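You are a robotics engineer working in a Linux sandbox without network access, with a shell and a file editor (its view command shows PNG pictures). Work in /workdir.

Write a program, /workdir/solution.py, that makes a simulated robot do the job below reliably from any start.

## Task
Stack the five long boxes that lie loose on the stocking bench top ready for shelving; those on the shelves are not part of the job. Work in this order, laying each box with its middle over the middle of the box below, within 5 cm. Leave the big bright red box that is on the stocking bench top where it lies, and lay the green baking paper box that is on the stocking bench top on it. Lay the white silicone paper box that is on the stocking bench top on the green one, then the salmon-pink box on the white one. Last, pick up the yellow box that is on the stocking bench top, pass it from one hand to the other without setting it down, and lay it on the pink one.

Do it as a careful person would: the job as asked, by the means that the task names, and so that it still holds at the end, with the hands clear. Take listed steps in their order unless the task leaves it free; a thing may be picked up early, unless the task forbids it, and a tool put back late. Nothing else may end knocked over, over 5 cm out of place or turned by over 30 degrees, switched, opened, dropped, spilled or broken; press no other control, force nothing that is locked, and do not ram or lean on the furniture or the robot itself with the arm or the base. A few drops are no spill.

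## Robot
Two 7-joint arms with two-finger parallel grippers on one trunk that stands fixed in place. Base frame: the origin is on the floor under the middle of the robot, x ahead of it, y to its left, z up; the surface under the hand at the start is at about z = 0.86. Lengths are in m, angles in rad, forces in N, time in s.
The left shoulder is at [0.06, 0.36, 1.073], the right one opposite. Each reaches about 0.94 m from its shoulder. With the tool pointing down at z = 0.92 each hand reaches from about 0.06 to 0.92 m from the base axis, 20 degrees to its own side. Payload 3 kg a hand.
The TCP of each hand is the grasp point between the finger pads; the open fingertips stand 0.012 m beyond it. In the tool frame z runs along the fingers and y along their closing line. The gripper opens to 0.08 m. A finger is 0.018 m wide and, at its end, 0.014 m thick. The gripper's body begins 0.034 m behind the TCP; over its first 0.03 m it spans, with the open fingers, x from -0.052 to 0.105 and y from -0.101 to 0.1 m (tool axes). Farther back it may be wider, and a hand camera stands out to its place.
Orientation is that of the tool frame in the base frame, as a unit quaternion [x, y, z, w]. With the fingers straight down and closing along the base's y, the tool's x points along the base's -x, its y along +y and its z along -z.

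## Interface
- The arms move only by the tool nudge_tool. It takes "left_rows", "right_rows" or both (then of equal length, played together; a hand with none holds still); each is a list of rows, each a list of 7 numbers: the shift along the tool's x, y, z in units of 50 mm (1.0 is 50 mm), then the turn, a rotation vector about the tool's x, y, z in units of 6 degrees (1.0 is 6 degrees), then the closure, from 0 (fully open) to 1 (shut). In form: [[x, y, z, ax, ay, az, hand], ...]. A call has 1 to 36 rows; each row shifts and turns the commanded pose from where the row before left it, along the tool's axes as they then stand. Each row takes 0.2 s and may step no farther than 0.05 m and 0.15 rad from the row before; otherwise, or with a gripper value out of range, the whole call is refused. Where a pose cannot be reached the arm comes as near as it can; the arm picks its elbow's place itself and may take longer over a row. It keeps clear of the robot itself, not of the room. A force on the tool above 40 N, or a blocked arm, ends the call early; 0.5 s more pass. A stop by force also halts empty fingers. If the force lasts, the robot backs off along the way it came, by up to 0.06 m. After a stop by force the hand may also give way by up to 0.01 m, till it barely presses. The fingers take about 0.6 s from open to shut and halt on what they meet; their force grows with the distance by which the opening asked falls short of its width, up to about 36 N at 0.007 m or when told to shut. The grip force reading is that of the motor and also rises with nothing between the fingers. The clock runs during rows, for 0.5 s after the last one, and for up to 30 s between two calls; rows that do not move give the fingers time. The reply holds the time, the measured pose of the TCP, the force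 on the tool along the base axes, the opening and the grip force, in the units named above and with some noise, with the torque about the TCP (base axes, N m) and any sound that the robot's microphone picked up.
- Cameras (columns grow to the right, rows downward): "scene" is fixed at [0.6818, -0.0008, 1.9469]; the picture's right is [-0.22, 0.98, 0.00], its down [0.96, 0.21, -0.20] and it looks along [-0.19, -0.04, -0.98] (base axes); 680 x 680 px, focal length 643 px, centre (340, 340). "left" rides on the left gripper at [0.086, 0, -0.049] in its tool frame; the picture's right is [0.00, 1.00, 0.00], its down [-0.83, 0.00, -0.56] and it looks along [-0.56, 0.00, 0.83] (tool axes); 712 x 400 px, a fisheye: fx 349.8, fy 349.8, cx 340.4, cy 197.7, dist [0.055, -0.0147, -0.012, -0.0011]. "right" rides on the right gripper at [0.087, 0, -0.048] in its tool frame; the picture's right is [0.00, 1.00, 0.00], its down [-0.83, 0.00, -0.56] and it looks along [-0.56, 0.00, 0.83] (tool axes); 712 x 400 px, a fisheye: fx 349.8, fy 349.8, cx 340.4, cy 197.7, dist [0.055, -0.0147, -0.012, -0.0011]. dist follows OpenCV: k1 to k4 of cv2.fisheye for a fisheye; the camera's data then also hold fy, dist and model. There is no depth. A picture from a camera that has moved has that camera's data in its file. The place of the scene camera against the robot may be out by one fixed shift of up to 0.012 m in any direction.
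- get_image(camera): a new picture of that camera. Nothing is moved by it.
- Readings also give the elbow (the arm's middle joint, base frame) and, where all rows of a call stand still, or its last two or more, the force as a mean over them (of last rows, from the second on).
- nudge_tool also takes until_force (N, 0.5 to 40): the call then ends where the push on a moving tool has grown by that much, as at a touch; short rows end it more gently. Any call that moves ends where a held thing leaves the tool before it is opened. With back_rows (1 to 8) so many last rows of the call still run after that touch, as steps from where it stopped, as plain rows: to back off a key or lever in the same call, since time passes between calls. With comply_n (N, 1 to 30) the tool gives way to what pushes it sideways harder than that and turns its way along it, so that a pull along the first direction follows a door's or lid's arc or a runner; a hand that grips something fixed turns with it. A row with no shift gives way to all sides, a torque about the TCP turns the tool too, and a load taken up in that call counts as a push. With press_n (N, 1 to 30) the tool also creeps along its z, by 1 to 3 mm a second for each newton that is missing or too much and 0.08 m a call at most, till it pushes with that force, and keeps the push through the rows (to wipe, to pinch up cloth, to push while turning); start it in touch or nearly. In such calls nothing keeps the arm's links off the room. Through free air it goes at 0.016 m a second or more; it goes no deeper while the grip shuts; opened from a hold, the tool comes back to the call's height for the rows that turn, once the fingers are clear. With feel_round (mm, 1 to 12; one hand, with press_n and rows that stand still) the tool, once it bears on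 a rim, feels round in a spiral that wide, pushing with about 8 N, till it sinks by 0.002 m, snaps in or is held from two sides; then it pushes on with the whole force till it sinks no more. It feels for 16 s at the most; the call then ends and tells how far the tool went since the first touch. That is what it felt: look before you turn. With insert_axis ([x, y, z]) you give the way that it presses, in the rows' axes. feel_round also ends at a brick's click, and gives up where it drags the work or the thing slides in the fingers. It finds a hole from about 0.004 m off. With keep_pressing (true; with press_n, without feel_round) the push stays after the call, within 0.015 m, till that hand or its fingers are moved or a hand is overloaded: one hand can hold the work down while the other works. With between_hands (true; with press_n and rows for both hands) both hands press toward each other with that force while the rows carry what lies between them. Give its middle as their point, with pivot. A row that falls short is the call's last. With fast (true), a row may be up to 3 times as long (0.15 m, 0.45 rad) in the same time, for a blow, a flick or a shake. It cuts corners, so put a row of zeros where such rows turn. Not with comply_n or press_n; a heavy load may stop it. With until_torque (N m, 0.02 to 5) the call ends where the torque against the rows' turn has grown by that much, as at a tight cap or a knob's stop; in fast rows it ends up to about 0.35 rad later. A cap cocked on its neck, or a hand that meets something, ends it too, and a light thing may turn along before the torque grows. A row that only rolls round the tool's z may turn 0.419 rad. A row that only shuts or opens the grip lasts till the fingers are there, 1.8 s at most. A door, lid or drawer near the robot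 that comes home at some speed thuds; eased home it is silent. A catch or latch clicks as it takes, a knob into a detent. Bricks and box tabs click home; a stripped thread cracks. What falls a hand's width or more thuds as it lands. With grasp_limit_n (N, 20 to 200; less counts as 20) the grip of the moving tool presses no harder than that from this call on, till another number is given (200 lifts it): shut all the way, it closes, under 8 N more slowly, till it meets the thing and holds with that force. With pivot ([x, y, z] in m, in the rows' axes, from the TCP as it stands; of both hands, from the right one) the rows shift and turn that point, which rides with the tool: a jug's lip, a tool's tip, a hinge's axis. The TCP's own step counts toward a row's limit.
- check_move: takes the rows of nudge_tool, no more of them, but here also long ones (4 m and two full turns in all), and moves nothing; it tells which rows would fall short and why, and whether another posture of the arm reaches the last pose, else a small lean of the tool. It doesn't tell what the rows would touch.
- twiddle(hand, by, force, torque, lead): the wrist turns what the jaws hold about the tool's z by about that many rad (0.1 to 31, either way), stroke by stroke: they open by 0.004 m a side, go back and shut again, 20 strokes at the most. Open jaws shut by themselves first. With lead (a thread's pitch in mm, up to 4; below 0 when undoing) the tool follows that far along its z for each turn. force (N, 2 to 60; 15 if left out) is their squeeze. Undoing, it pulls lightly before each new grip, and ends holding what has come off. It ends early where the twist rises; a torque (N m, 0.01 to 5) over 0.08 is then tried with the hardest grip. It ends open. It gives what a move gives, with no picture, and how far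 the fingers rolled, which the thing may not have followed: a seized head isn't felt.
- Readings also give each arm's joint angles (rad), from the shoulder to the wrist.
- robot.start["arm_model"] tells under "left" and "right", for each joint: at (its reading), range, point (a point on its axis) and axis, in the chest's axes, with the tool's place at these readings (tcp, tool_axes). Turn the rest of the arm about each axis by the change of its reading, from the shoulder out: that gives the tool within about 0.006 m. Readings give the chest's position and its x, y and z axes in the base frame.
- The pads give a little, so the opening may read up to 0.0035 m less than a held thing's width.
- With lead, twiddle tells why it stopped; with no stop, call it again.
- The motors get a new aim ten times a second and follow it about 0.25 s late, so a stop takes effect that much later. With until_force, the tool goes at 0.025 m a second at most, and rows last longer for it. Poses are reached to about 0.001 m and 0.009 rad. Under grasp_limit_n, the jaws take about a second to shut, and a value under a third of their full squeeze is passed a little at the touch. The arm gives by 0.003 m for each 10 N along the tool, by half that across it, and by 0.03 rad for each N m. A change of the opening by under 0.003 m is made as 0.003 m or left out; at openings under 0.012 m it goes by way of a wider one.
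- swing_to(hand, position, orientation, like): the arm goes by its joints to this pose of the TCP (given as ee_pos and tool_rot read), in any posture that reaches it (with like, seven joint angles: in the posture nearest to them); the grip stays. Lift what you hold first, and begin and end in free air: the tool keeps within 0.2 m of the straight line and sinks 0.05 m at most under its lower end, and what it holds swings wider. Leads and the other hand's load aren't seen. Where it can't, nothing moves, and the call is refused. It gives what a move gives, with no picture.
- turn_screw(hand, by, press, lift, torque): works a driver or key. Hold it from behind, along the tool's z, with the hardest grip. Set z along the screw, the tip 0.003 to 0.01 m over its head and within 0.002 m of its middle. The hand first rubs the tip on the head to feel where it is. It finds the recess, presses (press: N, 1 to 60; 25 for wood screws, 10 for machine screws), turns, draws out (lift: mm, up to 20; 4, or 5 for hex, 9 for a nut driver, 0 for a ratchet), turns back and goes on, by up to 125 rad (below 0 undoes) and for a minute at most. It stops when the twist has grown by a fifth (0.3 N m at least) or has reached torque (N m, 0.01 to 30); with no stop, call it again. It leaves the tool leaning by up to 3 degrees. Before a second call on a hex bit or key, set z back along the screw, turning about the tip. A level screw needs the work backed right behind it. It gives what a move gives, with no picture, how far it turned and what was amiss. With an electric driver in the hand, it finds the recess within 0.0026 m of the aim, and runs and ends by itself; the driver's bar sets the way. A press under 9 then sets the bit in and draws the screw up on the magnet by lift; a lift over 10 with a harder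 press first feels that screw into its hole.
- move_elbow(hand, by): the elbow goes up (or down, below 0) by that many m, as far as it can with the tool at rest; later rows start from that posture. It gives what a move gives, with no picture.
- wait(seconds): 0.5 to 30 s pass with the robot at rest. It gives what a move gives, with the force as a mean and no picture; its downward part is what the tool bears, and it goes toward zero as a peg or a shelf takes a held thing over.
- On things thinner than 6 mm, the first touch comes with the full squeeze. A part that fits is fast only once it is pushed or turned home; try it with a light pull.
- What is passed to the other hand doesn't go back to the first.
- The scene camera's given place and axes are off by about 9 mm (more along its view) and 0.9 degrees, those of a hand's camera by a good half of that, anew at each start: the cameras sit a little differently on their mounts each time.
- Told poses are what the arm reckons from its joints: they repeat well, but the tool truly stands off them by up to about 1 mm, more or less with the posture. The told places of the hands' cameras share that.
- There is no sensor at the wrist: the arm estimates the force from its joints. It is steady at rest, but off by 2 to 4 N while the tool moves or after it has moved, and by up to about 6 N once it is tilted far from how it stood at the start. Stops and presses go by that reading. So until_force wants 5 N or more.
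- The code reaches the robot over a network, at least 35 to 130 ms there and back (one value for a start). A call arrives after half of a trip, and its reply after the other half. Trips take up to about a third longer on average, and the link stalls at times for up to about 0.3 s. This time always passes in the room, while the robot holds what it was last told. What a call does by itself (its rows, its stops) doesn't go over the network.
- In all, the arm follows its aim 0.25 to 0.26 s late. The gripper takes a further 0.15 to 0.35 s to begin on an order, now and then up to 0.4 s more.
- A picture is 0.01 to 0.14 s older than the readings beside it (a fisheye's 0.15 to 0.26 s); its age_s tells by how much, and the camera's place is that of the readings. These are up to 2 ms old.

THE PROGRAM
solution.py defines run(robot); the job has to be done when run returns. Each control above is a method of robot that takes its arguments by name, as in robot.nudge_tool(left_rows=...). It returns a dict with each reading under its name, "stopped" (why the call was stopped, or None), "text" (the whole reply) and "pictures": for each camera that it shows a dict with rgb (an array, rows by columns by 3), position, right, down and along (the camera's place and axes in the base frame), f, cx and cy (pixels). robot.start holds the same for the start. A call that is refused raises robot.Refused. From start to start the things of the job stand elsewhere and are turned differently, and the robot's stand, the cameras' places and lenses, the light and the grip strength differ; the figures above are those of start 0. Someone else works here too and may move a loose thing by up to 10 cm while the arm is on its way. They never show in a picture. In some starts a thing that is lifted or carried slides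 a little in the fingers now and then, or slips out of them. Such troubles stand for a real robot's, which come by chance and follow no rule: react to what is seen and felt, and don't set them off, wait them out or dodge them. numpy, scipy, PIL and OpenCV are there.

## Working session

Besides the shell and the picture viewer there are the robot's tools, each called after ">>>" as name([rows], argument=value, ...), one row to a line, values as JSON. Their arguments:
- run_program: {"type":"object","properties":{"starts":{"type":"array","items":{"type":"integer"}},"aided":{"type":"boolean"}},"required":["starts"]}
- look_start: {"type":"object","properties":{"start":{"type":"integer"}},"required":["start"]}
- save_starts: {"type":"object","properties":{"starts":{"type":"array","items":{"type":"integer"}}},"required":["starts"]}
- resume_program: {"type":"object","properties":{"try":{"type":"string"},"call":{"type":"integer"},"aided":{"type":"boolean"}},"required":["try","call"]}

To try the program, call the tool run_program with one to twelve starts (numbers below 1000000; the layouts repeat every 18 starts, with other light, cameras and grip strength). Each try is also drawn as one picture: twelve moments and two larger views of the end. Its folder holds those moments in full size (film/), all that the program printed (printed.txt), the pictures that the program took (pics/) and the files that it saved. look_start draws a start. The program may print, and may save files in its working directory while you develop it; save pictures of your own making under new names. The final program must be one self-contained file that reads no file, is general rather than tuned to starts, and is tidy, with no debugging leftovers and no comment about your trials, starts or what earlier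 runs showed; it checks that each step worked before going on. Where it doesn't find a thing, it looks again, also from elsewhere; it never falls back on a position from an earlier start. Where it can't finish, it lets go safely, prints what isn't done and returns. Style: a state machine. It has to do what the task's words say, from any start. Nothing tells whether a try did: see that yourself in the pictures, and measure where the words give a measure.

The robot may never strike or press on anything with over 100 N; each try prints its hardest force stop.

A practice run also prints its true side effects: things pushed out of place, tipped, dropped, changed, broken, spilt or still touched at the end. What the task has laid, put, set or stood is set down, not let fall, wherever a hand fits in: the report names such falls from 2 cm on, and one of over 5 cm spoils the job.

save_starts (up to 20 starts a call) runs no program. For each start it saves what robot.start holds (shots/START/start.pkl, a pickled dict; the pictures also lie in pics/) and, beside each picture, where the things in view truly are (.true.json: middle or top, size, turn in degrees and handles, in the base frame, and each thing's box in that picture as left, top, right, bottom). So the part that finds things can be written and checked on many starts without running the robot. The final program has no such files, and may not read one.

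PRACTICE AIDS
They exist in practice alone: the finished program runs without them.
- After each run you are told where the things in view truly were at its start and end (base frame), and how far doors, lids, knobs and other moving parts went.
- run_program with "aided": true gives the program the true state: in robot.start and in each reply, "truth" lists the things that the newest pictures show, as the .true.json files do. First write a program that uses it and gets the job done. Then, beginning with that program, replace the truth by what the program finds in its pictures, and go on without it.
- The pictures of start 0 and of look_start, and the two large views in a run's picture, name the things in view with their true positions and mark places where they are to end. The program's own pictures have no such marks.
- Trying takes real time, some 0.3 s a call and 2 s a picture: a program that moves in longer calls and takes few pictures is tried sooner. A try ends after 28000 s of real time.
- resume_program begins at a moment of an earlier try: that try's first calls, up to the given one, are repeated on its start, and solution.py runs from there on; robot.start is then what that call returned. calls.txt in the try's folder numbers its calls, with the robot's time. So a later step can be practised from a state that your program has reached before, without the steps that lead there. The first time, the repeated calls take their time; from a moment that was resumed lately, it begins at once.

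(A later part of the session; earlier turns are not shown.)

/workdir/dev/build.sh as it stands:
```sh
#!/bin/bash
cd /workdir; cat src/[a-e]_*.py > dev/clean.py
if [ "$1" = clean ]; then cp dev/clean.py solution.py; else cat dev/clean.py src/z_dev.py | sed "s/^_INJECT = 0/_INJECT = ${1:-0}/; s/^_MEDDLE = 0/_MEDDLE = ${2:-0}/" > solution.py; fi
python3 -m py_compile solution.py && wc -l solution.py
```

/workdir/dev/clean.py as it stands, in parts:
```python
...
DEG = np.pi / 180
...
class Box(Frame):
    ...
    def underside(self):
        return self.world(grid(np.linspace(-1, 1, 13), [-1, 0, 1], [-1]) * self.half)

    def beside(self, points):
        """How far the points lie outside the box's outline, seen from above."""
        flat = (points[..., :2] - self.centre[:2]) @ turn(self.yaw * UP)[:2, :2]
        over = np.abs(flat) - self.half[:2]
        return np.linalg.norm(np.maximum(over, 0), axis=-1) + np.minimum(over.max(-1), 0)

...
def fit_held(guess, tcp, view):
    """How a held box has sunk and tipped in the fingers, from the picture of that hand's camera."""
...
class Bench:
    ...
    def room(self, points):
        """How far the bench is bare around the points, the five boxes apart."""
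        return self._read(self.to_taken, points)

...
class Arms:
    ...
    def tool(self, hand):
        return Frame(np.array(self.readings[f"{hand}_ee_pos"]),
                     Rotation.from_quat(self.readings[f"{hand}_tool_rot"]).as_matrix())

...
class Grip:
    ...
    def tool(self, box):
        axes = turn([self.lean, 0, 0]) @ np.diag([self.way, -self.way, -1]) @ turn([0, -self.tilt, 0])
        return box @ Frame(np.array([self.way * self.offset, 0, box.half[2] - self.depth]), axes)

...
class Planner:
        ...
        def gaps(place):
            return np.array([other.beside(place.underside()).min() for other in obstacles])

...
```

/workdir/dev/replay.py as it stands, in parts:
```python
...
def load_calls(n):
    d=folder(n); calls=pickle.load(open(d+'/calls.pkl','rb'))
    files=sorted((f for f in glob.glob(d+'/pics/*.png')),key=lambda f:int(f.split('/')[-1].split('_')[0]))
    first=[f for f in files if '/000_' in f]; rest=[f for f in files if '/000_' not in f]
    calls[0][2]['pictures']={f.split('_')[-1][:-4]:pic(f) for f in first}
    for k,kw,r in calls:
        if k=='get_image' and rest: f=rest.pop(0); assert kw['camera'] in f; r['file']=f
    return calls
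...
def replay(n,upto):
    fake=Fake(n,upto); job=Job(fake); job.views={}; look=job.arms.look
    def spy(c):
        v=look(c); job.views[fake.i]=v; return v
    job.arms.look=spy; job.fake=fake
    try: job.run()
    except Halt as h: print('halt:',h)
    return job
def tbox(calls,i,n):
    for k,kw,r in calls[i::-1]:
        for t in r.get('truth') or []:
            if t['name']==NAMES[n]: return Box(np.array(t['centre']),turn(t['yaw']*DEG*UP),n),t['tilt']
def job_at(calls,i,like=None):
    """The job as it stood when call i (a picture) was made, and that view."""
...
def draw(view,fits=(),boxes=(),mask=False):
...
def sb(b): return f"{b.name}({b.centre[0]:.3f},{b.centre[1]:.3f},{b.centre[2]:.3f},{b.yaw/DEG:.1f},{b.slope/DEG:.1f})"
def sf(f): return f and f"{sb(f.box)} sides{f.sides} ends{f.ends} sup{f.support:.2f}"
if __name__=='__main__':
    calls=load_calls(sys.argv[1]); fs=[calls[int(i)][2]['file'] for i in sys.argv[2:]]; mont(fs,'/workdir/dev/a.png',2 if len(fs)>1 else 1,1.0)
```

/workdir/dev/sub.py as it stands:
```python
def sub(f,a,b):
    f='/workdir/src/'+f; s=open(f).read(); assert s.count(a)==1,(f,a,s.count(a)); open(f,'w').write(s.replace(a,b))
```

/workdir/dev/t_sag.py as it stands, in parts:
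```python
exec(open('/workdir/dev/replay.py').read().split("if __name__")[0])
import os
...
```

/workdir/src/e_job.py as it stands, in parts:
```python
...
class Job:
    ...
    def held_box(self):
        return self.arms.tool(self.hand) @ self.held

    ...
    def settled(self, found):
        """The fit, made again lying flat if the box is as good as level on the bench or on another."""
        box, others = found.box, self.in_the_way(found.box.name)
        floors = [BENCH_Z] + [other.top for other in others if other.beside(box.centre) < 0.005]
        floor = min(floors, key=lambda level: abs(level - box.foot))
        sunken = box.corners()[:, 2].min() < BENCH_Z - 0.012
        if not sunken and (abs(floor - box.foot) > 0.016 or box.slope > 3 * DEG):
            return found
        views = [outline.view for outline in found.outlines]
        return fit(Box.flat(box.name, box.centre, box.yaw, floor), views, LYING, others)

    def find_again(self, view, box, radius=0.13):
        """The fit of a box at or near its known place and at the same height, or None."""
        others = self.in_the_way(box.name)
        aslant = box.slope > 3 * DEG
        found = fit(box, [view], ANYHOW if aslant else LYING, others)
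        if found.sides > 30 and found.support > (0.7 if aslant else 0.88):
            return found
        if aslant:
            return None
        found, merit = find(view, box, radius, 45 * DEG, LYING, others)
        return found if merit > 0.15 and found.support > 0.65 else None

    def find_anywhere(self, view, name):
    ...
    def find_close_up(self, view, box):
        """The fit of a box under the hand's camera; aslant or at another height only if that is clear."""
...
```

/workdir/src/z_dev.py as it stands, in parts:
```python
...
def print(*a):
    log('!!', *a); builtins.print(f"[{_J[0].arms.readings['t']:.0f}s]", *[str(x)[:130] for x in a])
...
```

View /workdir/dev/a.png

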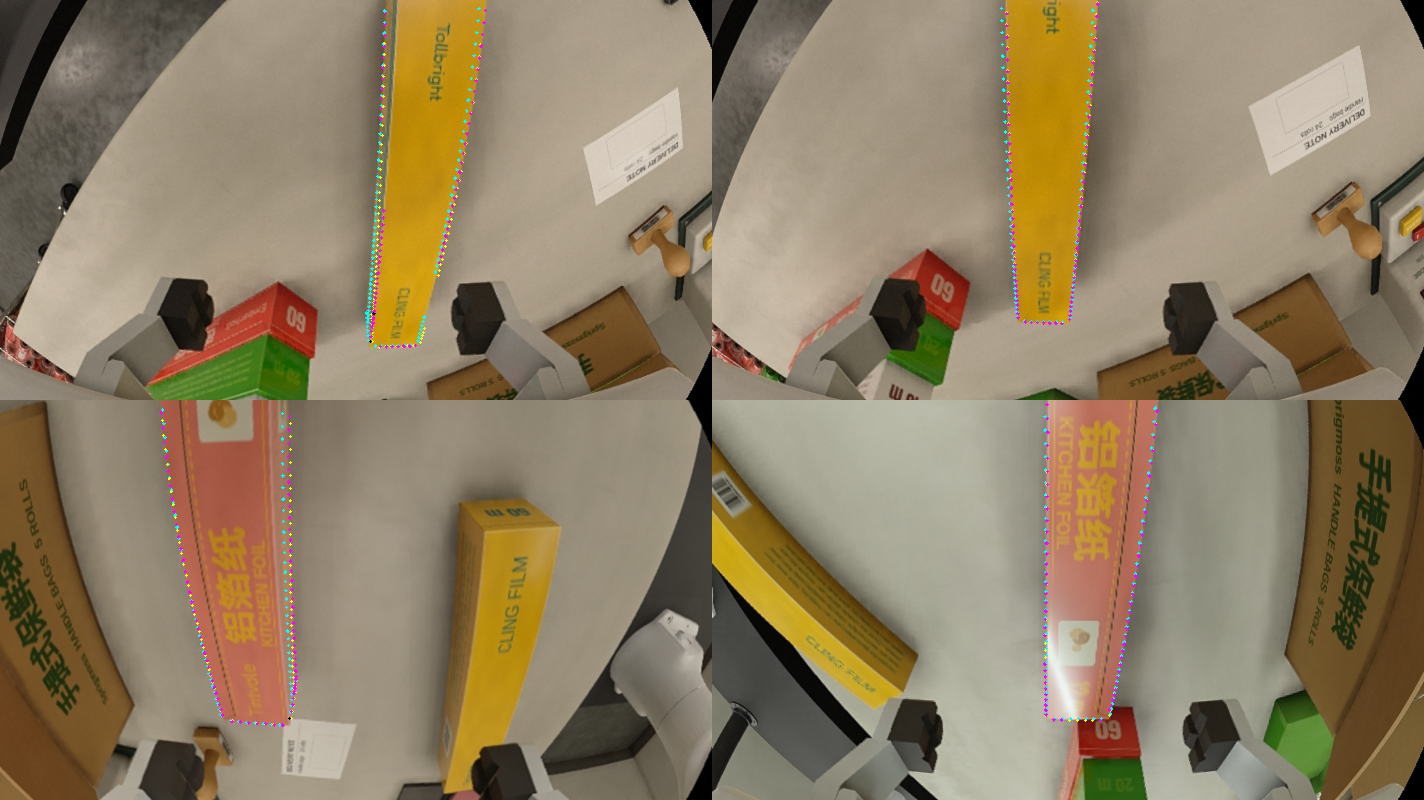

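```bash
cd /workdir; cat > dev/e1.py <<'EOF'
exec(open('dev/sub.py').read())
sub('e_job.py','''        """The fit, made again lying flat if the box is as good as level on the bench or on another."""
''','''        """The fit, made again lying flat unless something props the box up."""
''')
sub('e_job.py','''        if not sunken and (abs(floor - box.foot) > 0.016 or box.slope > 3 * DEG):
            return found
''','''        gaps = [other.beside(box.underside()).min() for other in others]
        gaps.append(self.planner.bench.room(box.underside()).min() if self.planner else 0.0)
        if not sunken and min(gaps) < 0.01 and (abs(floor - box.foot) > 0.016 or box.slope > 3 * DEG):
            return found
''')
sub('e_job.py','''        if found.sides > 30 and found.support > (0.7 if aslant else 0.88):
            return found
        if aslant:
            return None
''','''        if aslant:
            return self.settled(found) if found.sides > 30 and found.support > 0.7 else None
        if found.sides > 30 and found.support > 0.88:
            return found
''')
EOF
python3 dev/e1.py; dev/build.sh; cat > dev/t1.py <<'EOF'
exec(open('/workdir/dev/replay.py').read().split("if __name__")[0])
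ims=[]
for n,lo,hi in (('33:275',109,123),('33:284',165,179)):
    calls=load_calls(n)
    for i in range(lo,hi):
        st=calls[i][2].get('state')
        if st and st['held'] and calls[i][1]['camera']!='scene':
            job,view=job_at(calls,i); g=job.held_box(); f=fit_held(g,job.arms.tool(job.hand).centre,view)
            print(n,i,'guess',sb(g),'fit',sf(f),'true',sb(tbox(calls,i,'yellow')[0])); ims.append(draw(view,[f]))
cv2.imwrite('/workdir/dev/a.png',np.hstack(ims))
for n,i in (('33:275',105),('33:275',107),('33:287',117)):
    calls=load_calls(n); j0=replay(n,8) 
    job,view=job_at(calls,i); name='yellow' if '275' in n else 'pink'; job.planner=j0.planner
    print(n,i,'true',sb(tbox(calls,i,name)[0]),sf(job.find_close_up(view,job.boxes[name])))
EOF
python3 dev/t1.py
```

```text
1811 solution.py
33:275 116 guess yellow(0.560,0.051,0.912,-39.7,0.5) fit yellow(0.562,0.053,0.886,-39.6,0.6) sides61 ends0 sup1.00 true yellow(0.552,0.058,0.885,-40.0,0.0)
33:284 172 guess yellow(0.683,0.192,0.915,-92.1,0.1) fit yellow(0.685,0.192,0.884,-92.0,0.2) sides57 ends0 sup1.00 true yellow(0.684,0.195,0.885,88.0,0.0)
halt: limit
33:275 105 true yellow(0.552,0.057,0.885,-39.0,0.0) yellow(0.555,0.058,0.885,-39.2,0.0) sides54 ends9 sup0.66
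halt: limit
33:275 107 true yellow(0.552,0.057,0.885,-39.0,0.0) yellow(0.554,0.057,0.885,-39.5,0.0) sides78 ends7 sup1.00
halt: limit
33:287 117 true pink(0.662,0.132,0.887,-89.0,0.0) pink(0.662,0.132,0.887,-88.5,0.0) sides38 ends14 sup0.78
```

View /workdir/dev/a.png

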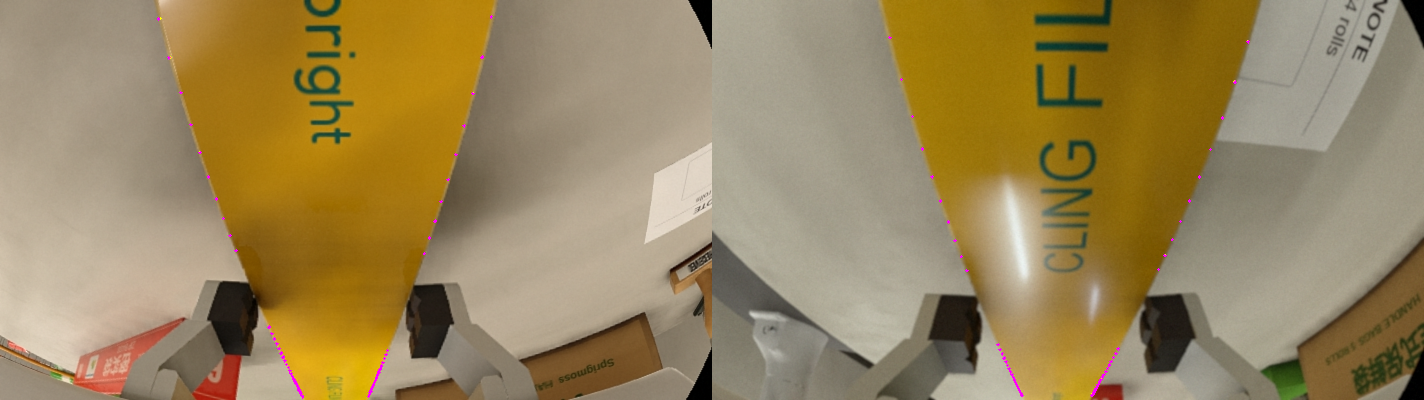

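```bash
cd /workdir; ls; cat dev/build.sh; wc -l src/*.py solution.py
```

```text
__pycache__
dev
pics
runs
shots
solution.py
src
src_v1
start0
#!/bin/bash
cd /workdir; cat src/[a-e]_*.py > dev/clean.py
if [ "$1" = clean ]; then cp dev/clean.py solution.py; else cat dev/clean.py src/z_dev.py | sed "s/^_INJECT = 0/_INJECT = ${1:-0}/; s/^_MEDDLE = 0/_MEDDLE = ${2:-0}/" > solution.py; fi
python3 -m py_compile solution.py && wc -l solution.py
   155 src/a_head.py
   419 src/b_vision.py
   220 src/c_body.py
   405 src/d_plan.py
   512 src/e_job.py
   100 src/z_dev.py
  1811 solution.py
  3622 total
```

```bash
cd /workdir; cat src/a_head.py src/b_vision.py
```

```text
"""Stack five long boxes on the stocking bench with a two-armed robot.

The boxes are found by fitting their known shapes to the pictures. A state machine moves one
box at a time, checks each step, and plans the next one from what it sees.
"""
from contextlib import suppress
from dataclasses import dataclass, replace
from enum import Enum, auto
from itertools import product

import cv2
import numpy as np
from scipy.spatial.transform import Rotation

BENCH_Z = 0.86
ORDER = ("red", "green", "white", "pink", "yellow")
SIZES = {  # length, and side of the square end
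    "red": (0.370, 0.062),
    "green": (0.360, 0.058),
    "white": (0.345, 0.050),
    "pink": (0.320, 0.055),
    "yellow": (0.315, 0.050),
}
HANDS = {"right": -1, "left": 1}  # the sign of y on the hand's own side
UP = np.array([0.0, 0.0, 1.0])
DEG = np.pi / 180


# ---------------------------------------------------------------- geometry

def turn(vector):
    return Rotation.from_rotvec(vector).as_matrix()


def unit(vector):
    return vector / np.linalg.norm(vector)


def wrap(angle, period=2 * np.pi):
    return (angle + period / 2) % period - period / 2


def ramp(value, zero, one):
    return np.clip((value - zero) / (one - zero), 0.0, 1.0)


def grid(*ranges):
    """All combinations of the given coordinates, one to a row."""
    return np.stack(np.meshgrid(*ranges, indexing="ij"), -1).reshape(-1, len(ranges))


@dataclass(frozen=True, eq=False)
class Frame:
    """A place and three axes. `a @ b` puts b, given in a's axes, where a is given."""
    centre: np.ndarray
    axes: np.ndarray

    @property
    def yaw(self):
        return np.arctan2(self.axes[1, 0], self.axes[0, 0])

    def world(self, points):
        return self.centre + points @ self.axes.T

    def local(self, points):
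        return (points - self.centre) @ self.axes

    def __matmul__(self, other):
        return replace(other, centre=self.world(other.centre), axes=self.axes @ other.axes)

    def inverse(self):
        return Frame(-self.centre @ self.axes, self.axes.T)

    def moved(self, shift):
        return replace(self, centre=self.centre + shift)

    def shifted(self, step):
        """Moved by a shift and a rotation vector, both in its own axes."""
        return replace(self, centre=self.world(np.asarray(step[:3])), axes=self.axes @ turn(step[3:]))

    def near(self, other, distance, angle):
        return (np.linalg.norm(self.centre - other.centre) < distance
                and Rotation.from_matrix(self.axes.T @ other.axes).magnitude() < angle)


@dataclass(frozen=True, eq=False)
class Box(Frame):
    """A box's middle and its axes: along it, across it and up."""
    name: str

    @classmethod
    def flat(cls, name, xy, yaw, foot=BENCH_Z):
        return cls(np.array([xy[0], xy[1], foot + SIZES[name][1] / 2]), turn(yaw * UP), name)

    @property
    def half(self):
        length, side = SIZES[self.name]
        return np.array([length, side, side]) / 2

    @property
    def slope(self):
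        return np.arccos(min(1.0, self.axes[2, 2]))

    @property
    def top(self):
        return self.centre[2] + self.half[2]

    @property
    def foot(self):
        return self.centre[2] - self.half[2]

    def reversed(self):
        return self.shifted([0, 0, 0, 0, 0, np.pi])

    def corners(self):
        return self.world(grid([-1, 1], [-1, 1], [-1, 1]) * self.half)

    def underside(self):
        return self.world(grid(np.linspace(-1, 1, 13), [-1, 0, 1], [-1]) * self.half)

    def beside(self, points):
        """How far the points lie outside the box's outline, seen from above."""
        flat = (points[..., :2] - self.centre[:2]) @ turn(self.yaw * UP)[:2, :2]
        over = np.abs(flat) - self.half[:2]
        return np.linalg.norm(np.maximum(over, 0), axis=-1) + np.minimum(over.max(-1), 0)

    def above(self, points):
        """How far the points lie over the top face."""
        along = np.clip(self.local(points)[..., 0], -self.half[0], self.half[0])
        return points[..., 2] - self.top - along * self.axes[2, 0]

    def hides(self, eye, points, margin):
        """Which of the points the box, grown by the margin, hides from the eye."""
        start = self.local(eye)
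        rays = self.local(points) - start + 1e-9
        low, high = (-self.half - margin - start) / rays, (self.half + margin - start) / rays
        enter, leave = np.minimum(low, high).max(-1), np.maximum(low, high).min(-1)
        return (enter < leave) & (enter < 1) & (leave > 0)

    def carrying(self, name):
        """Where that box belongs on this one."""
        return Box.flat(name, self.centre, self.yaw, self.top)

    def bears(self, other):
        """Whether the other box rests on this one, in any way."""
        return other.centre[2] > self.centre[2] + 0.012 and self.beside(other.underside()).min() < -0.005

    def bears_squarely(self, other):
        along, across, _ = self.local(other.centre)
        return (abs(other.foot - self.top) < 0.012 and other.slope < 4 * DEG and abs(along) < 0.03
                and abs(across) < 0.014 and abs(wrap(other.yaw - self.yaw, np.pi)) < 10 * DEG)


class Setback(Exception):
    """A step did not work out."""


# ---------------------------------------------------------------- seeing

# How far a box may be from its guess: along, across, up, roll, pitch, yaw. Zero holds it fixed.
LYING = np.array([0.02, 0.02, 0.0, 0.0, 0.0, 5 * DEG])
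LEVEL = np.array([0.02, 0.02, 0.015, 0.0, 0.0, 5 * DEG])
ANYHOW = np.array([0.02, 0.02, 0.02, 0.0, 5 * DEG, 5 * DEG])
HELD = np.array([0.02, 0.005, 0.01, 0.0, 5 * DEG, 1.5 * DEG])
# How far a camera may be from its told place and axes.
SCENE_MOUNT = np.array([0.012, 0.012, 0.018, 0.9 * DEG, 0.9 * DEG, 0.9 * DEG])
HAND_MOUNT = np.array([0.004, 0.004, 0.006, 0.5 * DEG, 0.5 * DEG, 0.5 * DEG])
# The mix of red, green and blue in which a box's outline stands out.
EDGE_MIX = {"red": (1, -1, 0), "green": (-0.5, 1, -0.5), "white": (-0.3, 0, 1.3),
            "pink": (1, -1, 0), "yellow": (0.3, 0.7, -1)}


def sample(image, pixels):
    """The image's values at pixel coordinates, which come in an array of any shape."""
    flat = pixels.reshape(-1, 2).astype(np.float32) - 0.5
    padded = np.zeros((-(-max(len(flat), 1) // 1000) * 1000, 2), np.float32)
    padded[:len(flat)] = flat
    values = cv2.remap(image, padded.reshape(-1, 1000, 2), None, cv2.INTER_LINEAR,
                       borderMode=cv2.BORDER_REPLICATE)
    values = values.reshape(-1, *image.shape[2:])[:len(flat)]
    return values.reshape(pixels.shape[:-1] + image.shape[2:])


class Camera:
    """What is learnt about a camera: its error of place and axes, and the bench's colour in it."""

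    def __init__(self, name):
        self.slack = SCENE_MOUNT if name == "scene" else HAND_MOUNT
        self.error = np.zeros(6)
        self.bench = None


class View:
    """One picture, with the balls that stand for the robot's parts as they were at the time."""

    def __init__(self, camera, picture, balls):
        self.camera, self.lens, self.balls = camera, picture, balls
        self.told = Frame(np.asarray(picture["position"]),
                          np.column_stack([picture["right"], picture["down"], picture["along"]]))
        rgb = np.asarray(picture["rgb"], np.float32)
        self.size = np.array(rgb.shape[1::-1])
        smooth = cv2.GaussianBlur(rgb, (0, 0), 1.2)
        self._learn_bench(smooth)
        self.rgb = cv2.GaussianBlur(rgb, (0, 0), 0.7) / camera.bench
        self.tone = np.log((smooth + 8) / (camera.bench + 8))

    def _learn_bench(self, image):
        """Take the commonest pale colour in the bench's plane as the bench's own."""
        points = grid(np.arange(0.45, 0.87, 0.012), np.arange(-0.55, 0.5, 0.012), [BENCH_Z])
        colours = sample(image, self.project(points[self.shows(points)]))
        pale = colours[(colours.min(1) > 0.65 * colours.max(1)) & (colours.max(1) > 90)]
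        if len(pale) > 150 and len(pale) > 0.35 * len(colours):
            self.camera.bench = np.median(pale, 0)
        elif self.camera.bench is None:
            self.camera.bench = np.percentile(image.reshape(-1, 3), 70, axis=0)

    def frame(self):
        true = self.told.shifted(self.camera.error)
        return true.centre, true.axes

    def project(self, points):
        eye, axes = self.frame()
        rays = (points - eye) @ axes
        lens = self.lens
        if lens.get("model") == "fisheye":
            radius = np.hypot(rays[..., 0], rays[..., 1]) + 1e-12
            angle = np.minimum(np.arctan2(radius, rays[..., 2]), 1.3)
            scale = angle * np.polyval([*lens["dist"][::-1], 1], angle ** 2) / radius
        else:
            scale = 1 / np.maximum(rays[..., 2], 1e-6)
        focal = [lens["f"], lens.get("fy", lens["f"])]
        return rays[..., :2] * scale[..., None] * focal + [lens["cx"], lens["cy"]]

    def shows(self, points, boxes=()):
        """Which of the points are in the picture, hidden neither by the robot nor by the boxes."""
        eye, axes = self.frame()
        pixels = self.project(points)
        far = np.linalg.norm(points - eye, axis=-1)
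        rays = (points - eye) / far[..., None]
        seen = ((pixels > 3) & (pixels < self.size - 3)).all(-1) & (rays @ axes[:, 2] > 0.5)
        for *centre, radius in self.balls:
            depth = rays @ (centre - eye)
            off = np.sum((centre - eye) ** 2) - depth ** 2
            seen &= ~((off < radius ** 2) & (depth > 0) & (depth - radius < far))
        for box in boxes:
            seen &= ~box.hides(eye, points, 0.004)
        return seen

    def likeness(self, name, points):
        """How much the picture at the points looks like that box, or like the bench: 0 to 1."""
        red, green, blue = np.moveaxis(sample(self.tone, self.project(points)), -1, 0)
        warm, lemon = red - green, green - blue
        hue, strength = np.arctan2(lemon, warm) / DEG, np.hypot(warm, lemon)
        if name == "red":
            return ramp(warm, 0.04, 0.14) * ramp(hue, 26, 16) * ramp(red, -0.45, -0.25)
        if name == "pink":
            return (ramp(warm, 0.03, 0.09) * ramp(warm, 0.85, 0.6) * ramp(red, -0.25, -0.05)
                    * ramp(warm / (strength + 1e-6), 0.15, 0.3))
        if name == "green":
            return ramp(-warm, 0.04, 0.12) * ramp(lemon, 0.0, 0.06)
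        if name == "yellow":
            return ramp(lemon, 0.03, 0.12) * ramp(np.abs(hue - 80), 24, 17) * ramp(red, -0.45, -0.25)
        if name == "white":
            return ramp(blue, 0.0, 0.18) * ramp(blue - red, 0.01, 0.06) * ramp(strength, 0.25, 0.17)
        if name == "card":
            return ramp(strength, 0.18, 0.28) * ramp(np.abs(hue - 62), 16, 10) * ramp(red, -0.05, -0.15)
        if name == "glare":
            return ramp(green, 0.1, 0.2) * ramp(strength, 0.25, 0.17)
        return ramp(strength, 0.13, 0.08) * ramp(green, -0.5, -0.35) * ramp(blue - red, 0.07, 0.04)

    def colour_share(self, box, others=()):
        """The share of the box's top face that shows its colour; None if too little can be judged."""
        face = box.world(grid(np.linspace(-0.95, 0.95, 30), np.linspace(-0.7, 0.7, 5), [1]) * box.half)
        seen = face[self.shows(face, others)]
        like = self.likeness(box.name, seen)
        judged = np.sum(like + (1 - like) * (1 - self.likeness("glare", seen)))
        return like.sum() / judged if judged > 0.2 * len(face) else None


def search(view, guess, radius, swing, others=(), count=1):
    """The best matches for a box at the guess's height, within a radius and a turn of the guess.

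    Each comes with a score: the share of its top face that shows its colour, less what speaks
    against it. Glare, white print and the shade of a higher box speak neither for nor against.
    """
    cell = 0.004 if radius < 0.3 else 0.005
    pad = int(0.24 / cell)
    steps = np.arange(-int(radius / cell) - pad, int(radius / cell) + pad + 1) * cell
    points = grid(guess.centre[0] + steps, guess.centre[1] + steps, [guess.top])
    seen = view.shows(points, others)
    like, unlike = np.zeros((2, len(points)), np.float32)
    like[seen] = view.likeness(guess.name, points[seen])
    unlike[seen] = (1 - like[seen]) * (1 - view.likeness("glare", points[seen]))
    for other in others:
        if other.top > guess.top + 0.02:
            unlike[other.beside(points) < 0.04] = 0
    like, unlike = like.reshape(len(steps), -1), unlike.reshape(len(steps), -1)
    eye = view.frame()[0]

    def patch(corners):
        mask = np.zeros((2 * pad + 1, 2 * pad + 1), np.uint8)
        pixels = ((corners[:, :2] - guess.centre[:2]) / cell + pad)[:, ::-1]
        cv2.fillConvexPoly(mask, cv2.convexHull(np.int32(pixels * 16)), 1, shift=4)
        return mask

    def grown(mask, cells):
        return cv2.dilate(mask, np.ones((2 * cells + 1, 2 * cells + 1), np.uint8)).astype(np.float32)

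    yaws = guess.yaw + np.linspace(-swing, swing, 2 * round(swing / (3 * DEG)) + 1)
    scores = []
    for yaw in yaws:
        corners = Box.flat(guess.name, guess.centre, yaw, guess.foot).corners()
        outline = patch(eye + (corners - eye) * ((eye[2] - guess.top) / (eye[2] - corners[:, 2:])))
        face, ring = grown(patch(corners), 0), grown(outline, 5) - grown(outline, 1)
        scores.append((cv2.matchTemplate(like, face - 2.0 * ring, cv2.TM_CCORR)
                       - cv2.matchTemplate(unlike, 0.6 * face, cv2.TM_CCORR)) / face.sum())
    scores = np.reshape(scores, (len(yaws), -1))
    best_yaws, scores = yaws[scores.argmax(0)], scores.max(0)
    places = guess.centre[:2] + grid(steps[pad:-pad], steps[pad:-pad])
    scores -= 0.03 * np.linalg.norm(places - guess.centre[:2], axis=1) / radius
    matches = []
    for _ in range(count):
        best = scores.argmax()
        matches.append((Box.flat(guess.name, places[best], best_yaws[best], guess.foot), float(scores[best])))
        scores[matches[-1][0].beside(places) < 0.02] = -np.inf
    return matches


@dataclass
class Outline:
    """Points of a box's edges (in its own axes) and where one view shows them."""
    view: View
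    name: str
    points: np.ndarray
    pixels: np.ndarray
    normals: np.ndarray  # outward, scaled so that a misfit of 1 is as large as the noise
    sought: np.ndarray  # all the points that were looked for

    def misfit(self, box):
        return np.sum((self.view.project(box.world(self.points)) - self.pixels) * self.normals, -1)


def edge_points(view, box, others):
    """Points on the box's visible outline: their pixels, outward normals, pixels per metre and noise.

    The white box's sides are as grey as the bench, so the rim of its top face stands in. A face
    that is seen at a grazing angle may not show its colour, so the outline lies anywhere on it.
    """
    half = box.half
    eye = box.local(view.frame()[0])
    rows = []
    for (along, first, second), a, b in product(((0, 1, 2), (1, 0, 2), (2, 0, 1)), (-1, 1), (-1, 1)):
        heights = a * eye[first] - half[first], b * eye[second] - half[second]
        on_top = second == 2 and b == 1 and heights[1] > 0
        if not (on_top if box.name == "white" else (heights[0] > 0) != (heights[1] > 0)):
            continue
        across, sign, height = (first, a, heights[1]) if heights[1] > 0 else (second, b, heights[0])
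        edge = np.zeros((int(half[along] / 0.0035), 3))
        edge[:, along] = np.linspace(-1, 1, len(edge)) * (half[along] - 0.007)
        edge[:, first], edge[:, second] = a * half[first], b * half[second]
        slant = height / np.linalg.norm(edge - eye, axis=1)
        grazing = (slant < 0.15) & (across == 2)
        edge[grazing, across] = 0.0
        rows += [[*point, *np.eye(3)[along], *(sign * np.eye(3)[across]), blur]
                 for point, blur in zip(edge, grazing * slant * half[across])]
    rows = np.reshape(rows, (-1, 10))
    points, tangents, outwards, blurs = np.hsplit(rows[view.shows(box.world(rows[:, :3]), others)], (3, 6, 9))
    pixels = view.project(box.world(points))
    tangent = view.project(box.world(points + 1e-4 * tangents)) - pixels
    normals = tangent[:, ::-1] * [1, -1] / np.linalg.norm(tangent, axis=1, keepdims=True)
    outward = view.project(box.world(points + 1e-4 * outwards)) - pixels
    normals *= np.sign(np.sum(normals * outward, 1))[:, None]
    scale = view.lens["f"] / np.linalg.norm(points - eye, axis=1)
    return points, pixels, normals, scale, 0.6 + (0.0003 + 0.6 * blurs[:, 0]) * scale


def trace(view, box, reach, others=()):
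    """Look for the box's outline in the view, up to `reach` metres from where it should be."""
    points, pixels, normals, scale, noise = edge_points(view, box, others)
    step = np.clip(reach * scale / 12, 0.25, 4.0)
    offsets = np.arange(-13, 14) * step[:, None]
    spread = np.maximum(step, 1.0)[:, None, None]
    image = view.rgb @ np.float32(EDGE_MIX[box.name])
    centres = pixels[:, None] + offsets[..., None] * normals[:, None]
    drop = np.zeros(offsets.shape)
    for sideways, depth in product((-1.5, 0, 1.5), (0.7, 1.7)):
        line = centres + sideways * (normals[:, ::-1] * [1, -1])[:, None]
        across = depth * spread * normals[:, None]
        drop += (sample(image, line - across) - sample(image, line + across)) / 6
    rows, peak = np.arange(len(points)), drop[:, 1:-1].argmax(1) + 1
    before, at, after = drop[rows, peak - 1], drop[rows, peak], drop[rows, peak + 1]
    shift = offsets[rows, peak] + step * (after - before) / np.maximum(4 * at - 2 * before - 2 * after, 1e-6)
    found = (at > 0.05) & (at >= before) & (at >= after)
    pixels = pixels + shift[:, None] * normals
    normals = normals / noise[:, None]
    return Outline(view, box.name, points[found], pixels[found], normals[found], points)


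def adjust(guesses, outlines, slack, cameras=(), start=None, tolerance=1.0):
    """The boxes that fit the outlines best; the given cameras' errors are fitted with them."""
    names = list(guesses)
    sigma = np.concatenate([slack] * len(names) + [camera.slack for camera in cameras])

    def unpack(x):
        parts = (x * sigma).reshape(-1, 6)
        for camera, error in zip(cameras, parts[len(names):]):
            camera.error = error
        return {name: guesses[name].shifted(part) for name, part in zip(names, parts)}

    def misfits(x):
        boxes = unpack(x)
        return np.concatenate([outline.misfit(boxes[outline.name]) for outline in outlines])

    x = np.zeros(len(sigma)) if start is None else start
    for widening in (16, 8, 4, 2, 1, 1) if start is None else (2, 1, 1):
        misfit = misfits(x)
        slopes = np.zeros((len(misfit), len(x)))
        for i in np.flatnonzero(sigma):
            slopes[:, i] = (misfits(x + 1e-3 * np.eye(len(x))[i]) - misfit) / 1e-3
        weights = 0.3 / (1 + (misfit / (tolerance * widening)) ** 2) / tolerance ** 2
        x = x - np.linalg.solve(slopes.T * weights @ slopes + np.eye(len(x)), slopes.T * weights @ misfit + x)
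    return unpack(x), x


@dataclass
class Fit:
    """A box fitted to pictures, and how well they bear it out."""
    box: Box
    outlines: list
    sides: int      # points of the long edges that were found where the box puts them
    ends: int       # the same for the edges of its ends
    support: float  # the share of such points among those looked for, the ends weighing more


def fit(guess, views, slack, others=(), reaches=(0.010, 0.005, 0.003)):
    """Fit a box to its outline in the views, starting from a guess."""
    box, x = guess, np.zeros(6)
    for reach in reaches:
        outlines = [trace(view, box, reach, others) for view in views]
        boxes, x = adjust({guess.name: guess}, outlines, slack, start=x, tolerance=reach / 0.003)
        box = boxes[guess.name]

    def tally(points):
        on_end = np.abs(points[:, 0]) > box.half[0] - 1e-6
        return np.array([np.sum(~on_end), np.sum(on_end)])

    found, sought = np.zeros((2, 2), int)
    for outline in outlines:
        found += tally(outline.points[np.abs(outline.misfit(box)) < 2.2])
        sought += tally(outline.sought)
    return Fit(box, outlines, *found, found @ [1, 4] / max(1, sought @ [1, 4]))


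def find(view, guess, radius, swing, slack, others=()):
    """Search a view for a box and fit it. Returns the fit and its merit, or None and 0."""
    best, best_merit = None, 0.0
    for match, score in search(view, guess, radius, swing, others, 3 if radius > 0.3 else 1):
        if score > 0.15:
            found = fit(match, [view], slack, others)
            for along in (-0.016, 0.016) if found.support < 0.9 else ():
                slid = fit(match.shifted([along, 0, 0, 0, 0, 0]), [view], slack, others)
                if slid.support > found.support + 0.05 and slid.ends > found.ends:
                    found = slid
            merit = score * found.support ** 2
            if found.support > 0.5 and found.sides > 30 and merit > best_merit:
                best, best_merit = found, merit
    return best, best_merit


def fit_held(guess, tcp, view):
    """How a held box has sunk and tipped in the fingers, from the picture of that hand's camera."""
    hinge = Frame(tcp, guess.axes)
    moves = grid([-0.0025, 0, 0.0025], np.arange(-0.006, 0.037, 0.003), np.arange(-14, 15, 2) * DEG)
    boxes = [hinge.shifted([0, aside, -sink, 0, tip, 0]) @ hinge.inverse() @ guess for aside, sink, tip in moves]
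    rim = grid(np.linspace(-0.95, 0.95, 90), [-1, 1], [1]) * guess.half
    inside, outside = (np.array([box.world(rim + np.sign(rim) * [0, margin, 0]) for box in boxes])
                       for margin in (-0.0015, 0.0015))
    image, seen = view.rgb @ np.float32(EDGE_MIX[guess.name]), view.shows(outside)
    drop = sample(image, view.project(inside)) - sample(image, view.project(outside))
    borne_out = np.sum(np.clip(drop / 0.08, -0.4, 1) * seen, 1) / (seen.sum(1) + 6)
    doubt = 0.1 * ramp(np.abs(moves[:, 1]), 0, 0.008) + 0.12 * ramp(np.abs(moves[:, 2]), 0, 4 * DEG)
    return fit(boxes[np.argmax(borne_out - doubt)], [view], HELD, reaches=(0.002, 0.0015))


CARTON_TOP = BENCH_Z + 0.175  # the tips of an open carton's flaps
CARTON_OVERHANG = 0.05        # how far those stand out over its walls


class Bench:
    """A map of the bench top: where it is bare, and where other things than the boxes stand."""
    CELL = 0.005
    XS, YS = np.arange(0.15, 1.2, CELL), np.arange(-0.95, 0.9, CELL)

    def __init__(self, view, boxes):
        self.eye = view.frame()[0]
        points = grid(self.XS, self.YS, [BENCH_Z])
        seen = self._image(view.shows(points))
        plain = view.likeness("bench", points) > 0.5
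        pale = plain | (view.likeness("glare", points) > 0.5) | (view.likeness("white", points) > 0.5)
        boxed = self._image(np.any([box.hides(self.eye, points, 0.018) for box in boxes], axis=0))
        bare = self._opened(self._image(plain) & seen)
        top = self._extent(bare | boxed, seen)
        free = top & (1 - self._opened(1 - (bare | boxed)))
        clutter = self._opened(self._image(~pale) & seen & top & (1 - boxed))
        self.to_edge, self.to_taken, self.to_clutter = map(self._distances, (top, free, 1 - clutter))
        rim, foot = (self._cardboard(view, boxes, height, top) for height in (CARTON_TOP, BENCH_Z))
        self.carton = self._bounds(view, rim & (self._distances(1 - foot) < CARTON_OVERHANG))

    def _image(self, mask):
        return np.uint8(mask).reshape(len(self.XS), -1)

    @staticmethod
    def _opened(mask):
        return cv2.morphologyEx(mask, cv2.MORPH_OPEN, np.ones((3, 3), np.uint8))

    def _distances(self, mask):
        """How far each cell of the mask is from the nearest one outside it."""
        return np.minimum(cv2.distanceTransform(np.uint8(mask), cv2.DIST_L2, 5) * self.CELL, 1.0)

    def _extent(self, bench, seen):
        """All that lies beyond the bench's near edge and its right end."""
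        votes = np.where(seen, 2.0 * bench - 1, -0.2)[self.XS < 0.8][:, self.YS < 0.3]
        totals = votes[::-1, ::-1].cumsum(0).cumsum(1)[::-1, ::-1]
        near, right = np.unravel_index(totals.argmax(), totals.shape)
        top = np.zeros_like(seen)
        top[max(near, 1):, max(right, 1):] = 1
        return top

    def _cardboard(self, view, boxes, height, top):
        """The outline of the largest thing of brown card, as it shows in the plane at that height."""
        points = grid(self.XS, self.YS, [height])
        brown = (view.likeness("card", points) > 0.5) & view.shows(points)
        for box in boxes:
            brown &= ~box.hides(self.eye, self._on_bench(points), 0.008)
        brown = cv2.morphologyEx(self._opened(self._image(brown) & top), cv2.MORPH_CLOSE, np.ones((3, 3), np.uint8))
        filled = np.zeros_like(brown)
        contours = cv2.findContours(brown, cv2.RETR_EXTERNAL, cv2.CHAIN_APPROX_SIMPLE)[0]
        for contour in sorted(contours, key=cv2.contourArea)[-1:]:
            cv2.fillConvexPoly(filled, cv2.convexHull(contour), 1)
        return filled

    def _bounds(self, view, carton):
        """The carton's near side and its two ends. An end that is out of view is taken to be far off."""
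        rows, columns = np.nonzero(carton)
        if not len(rows):
            return self.XS[-1], 0.0, 0.0
        near, ends = self.XS[rows.min()], self.YS[[columns.min(), columns.max()]]
        past_ends = np.array([[near + 0.015, y, CARTON_TOP] for y in ends + [-0.025, 0.025]])
        return near, *(ends + ~view.shows(past_ends) * [-0.15, 0.35])

    def _on_bench(self, points):
        """Where the camera's rays through the points meet the bench."""
        return self.eye + (points - self.eye) * ((self.eye[2] - BENCH_Z) / (self.eye[2] - points[..., 2:]))

    def _read(self, distances, points):
        return sample(distances, (points[..., 1::-1] - [self.YS[0], self.XS[0]]) / self.CELL + 0.5)

    def inland(self, points):
        """How far the points are from the edge of the bench."""
        return self._read(self.to_edge, points)

    def room(self, points):
        """How far the bench is bare around the points, the five boxes apart."""
        return self._read(self.to_taken, points)

    def cluttered(self, points):
        """Which of the points may lie in one of the other things on the bench."""
        return self._read(self.to_clutter, self._on_bench(points)) < 0.008

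    def off_carton(self, points):
        """The least distance by which the points pass beside or over the open carton."""
        near, right, left = self.carton
        x, y, z = points.T
        return np.max([near - x, right - y, y - left, z - CARTON_TOP], axis=0).min()
```

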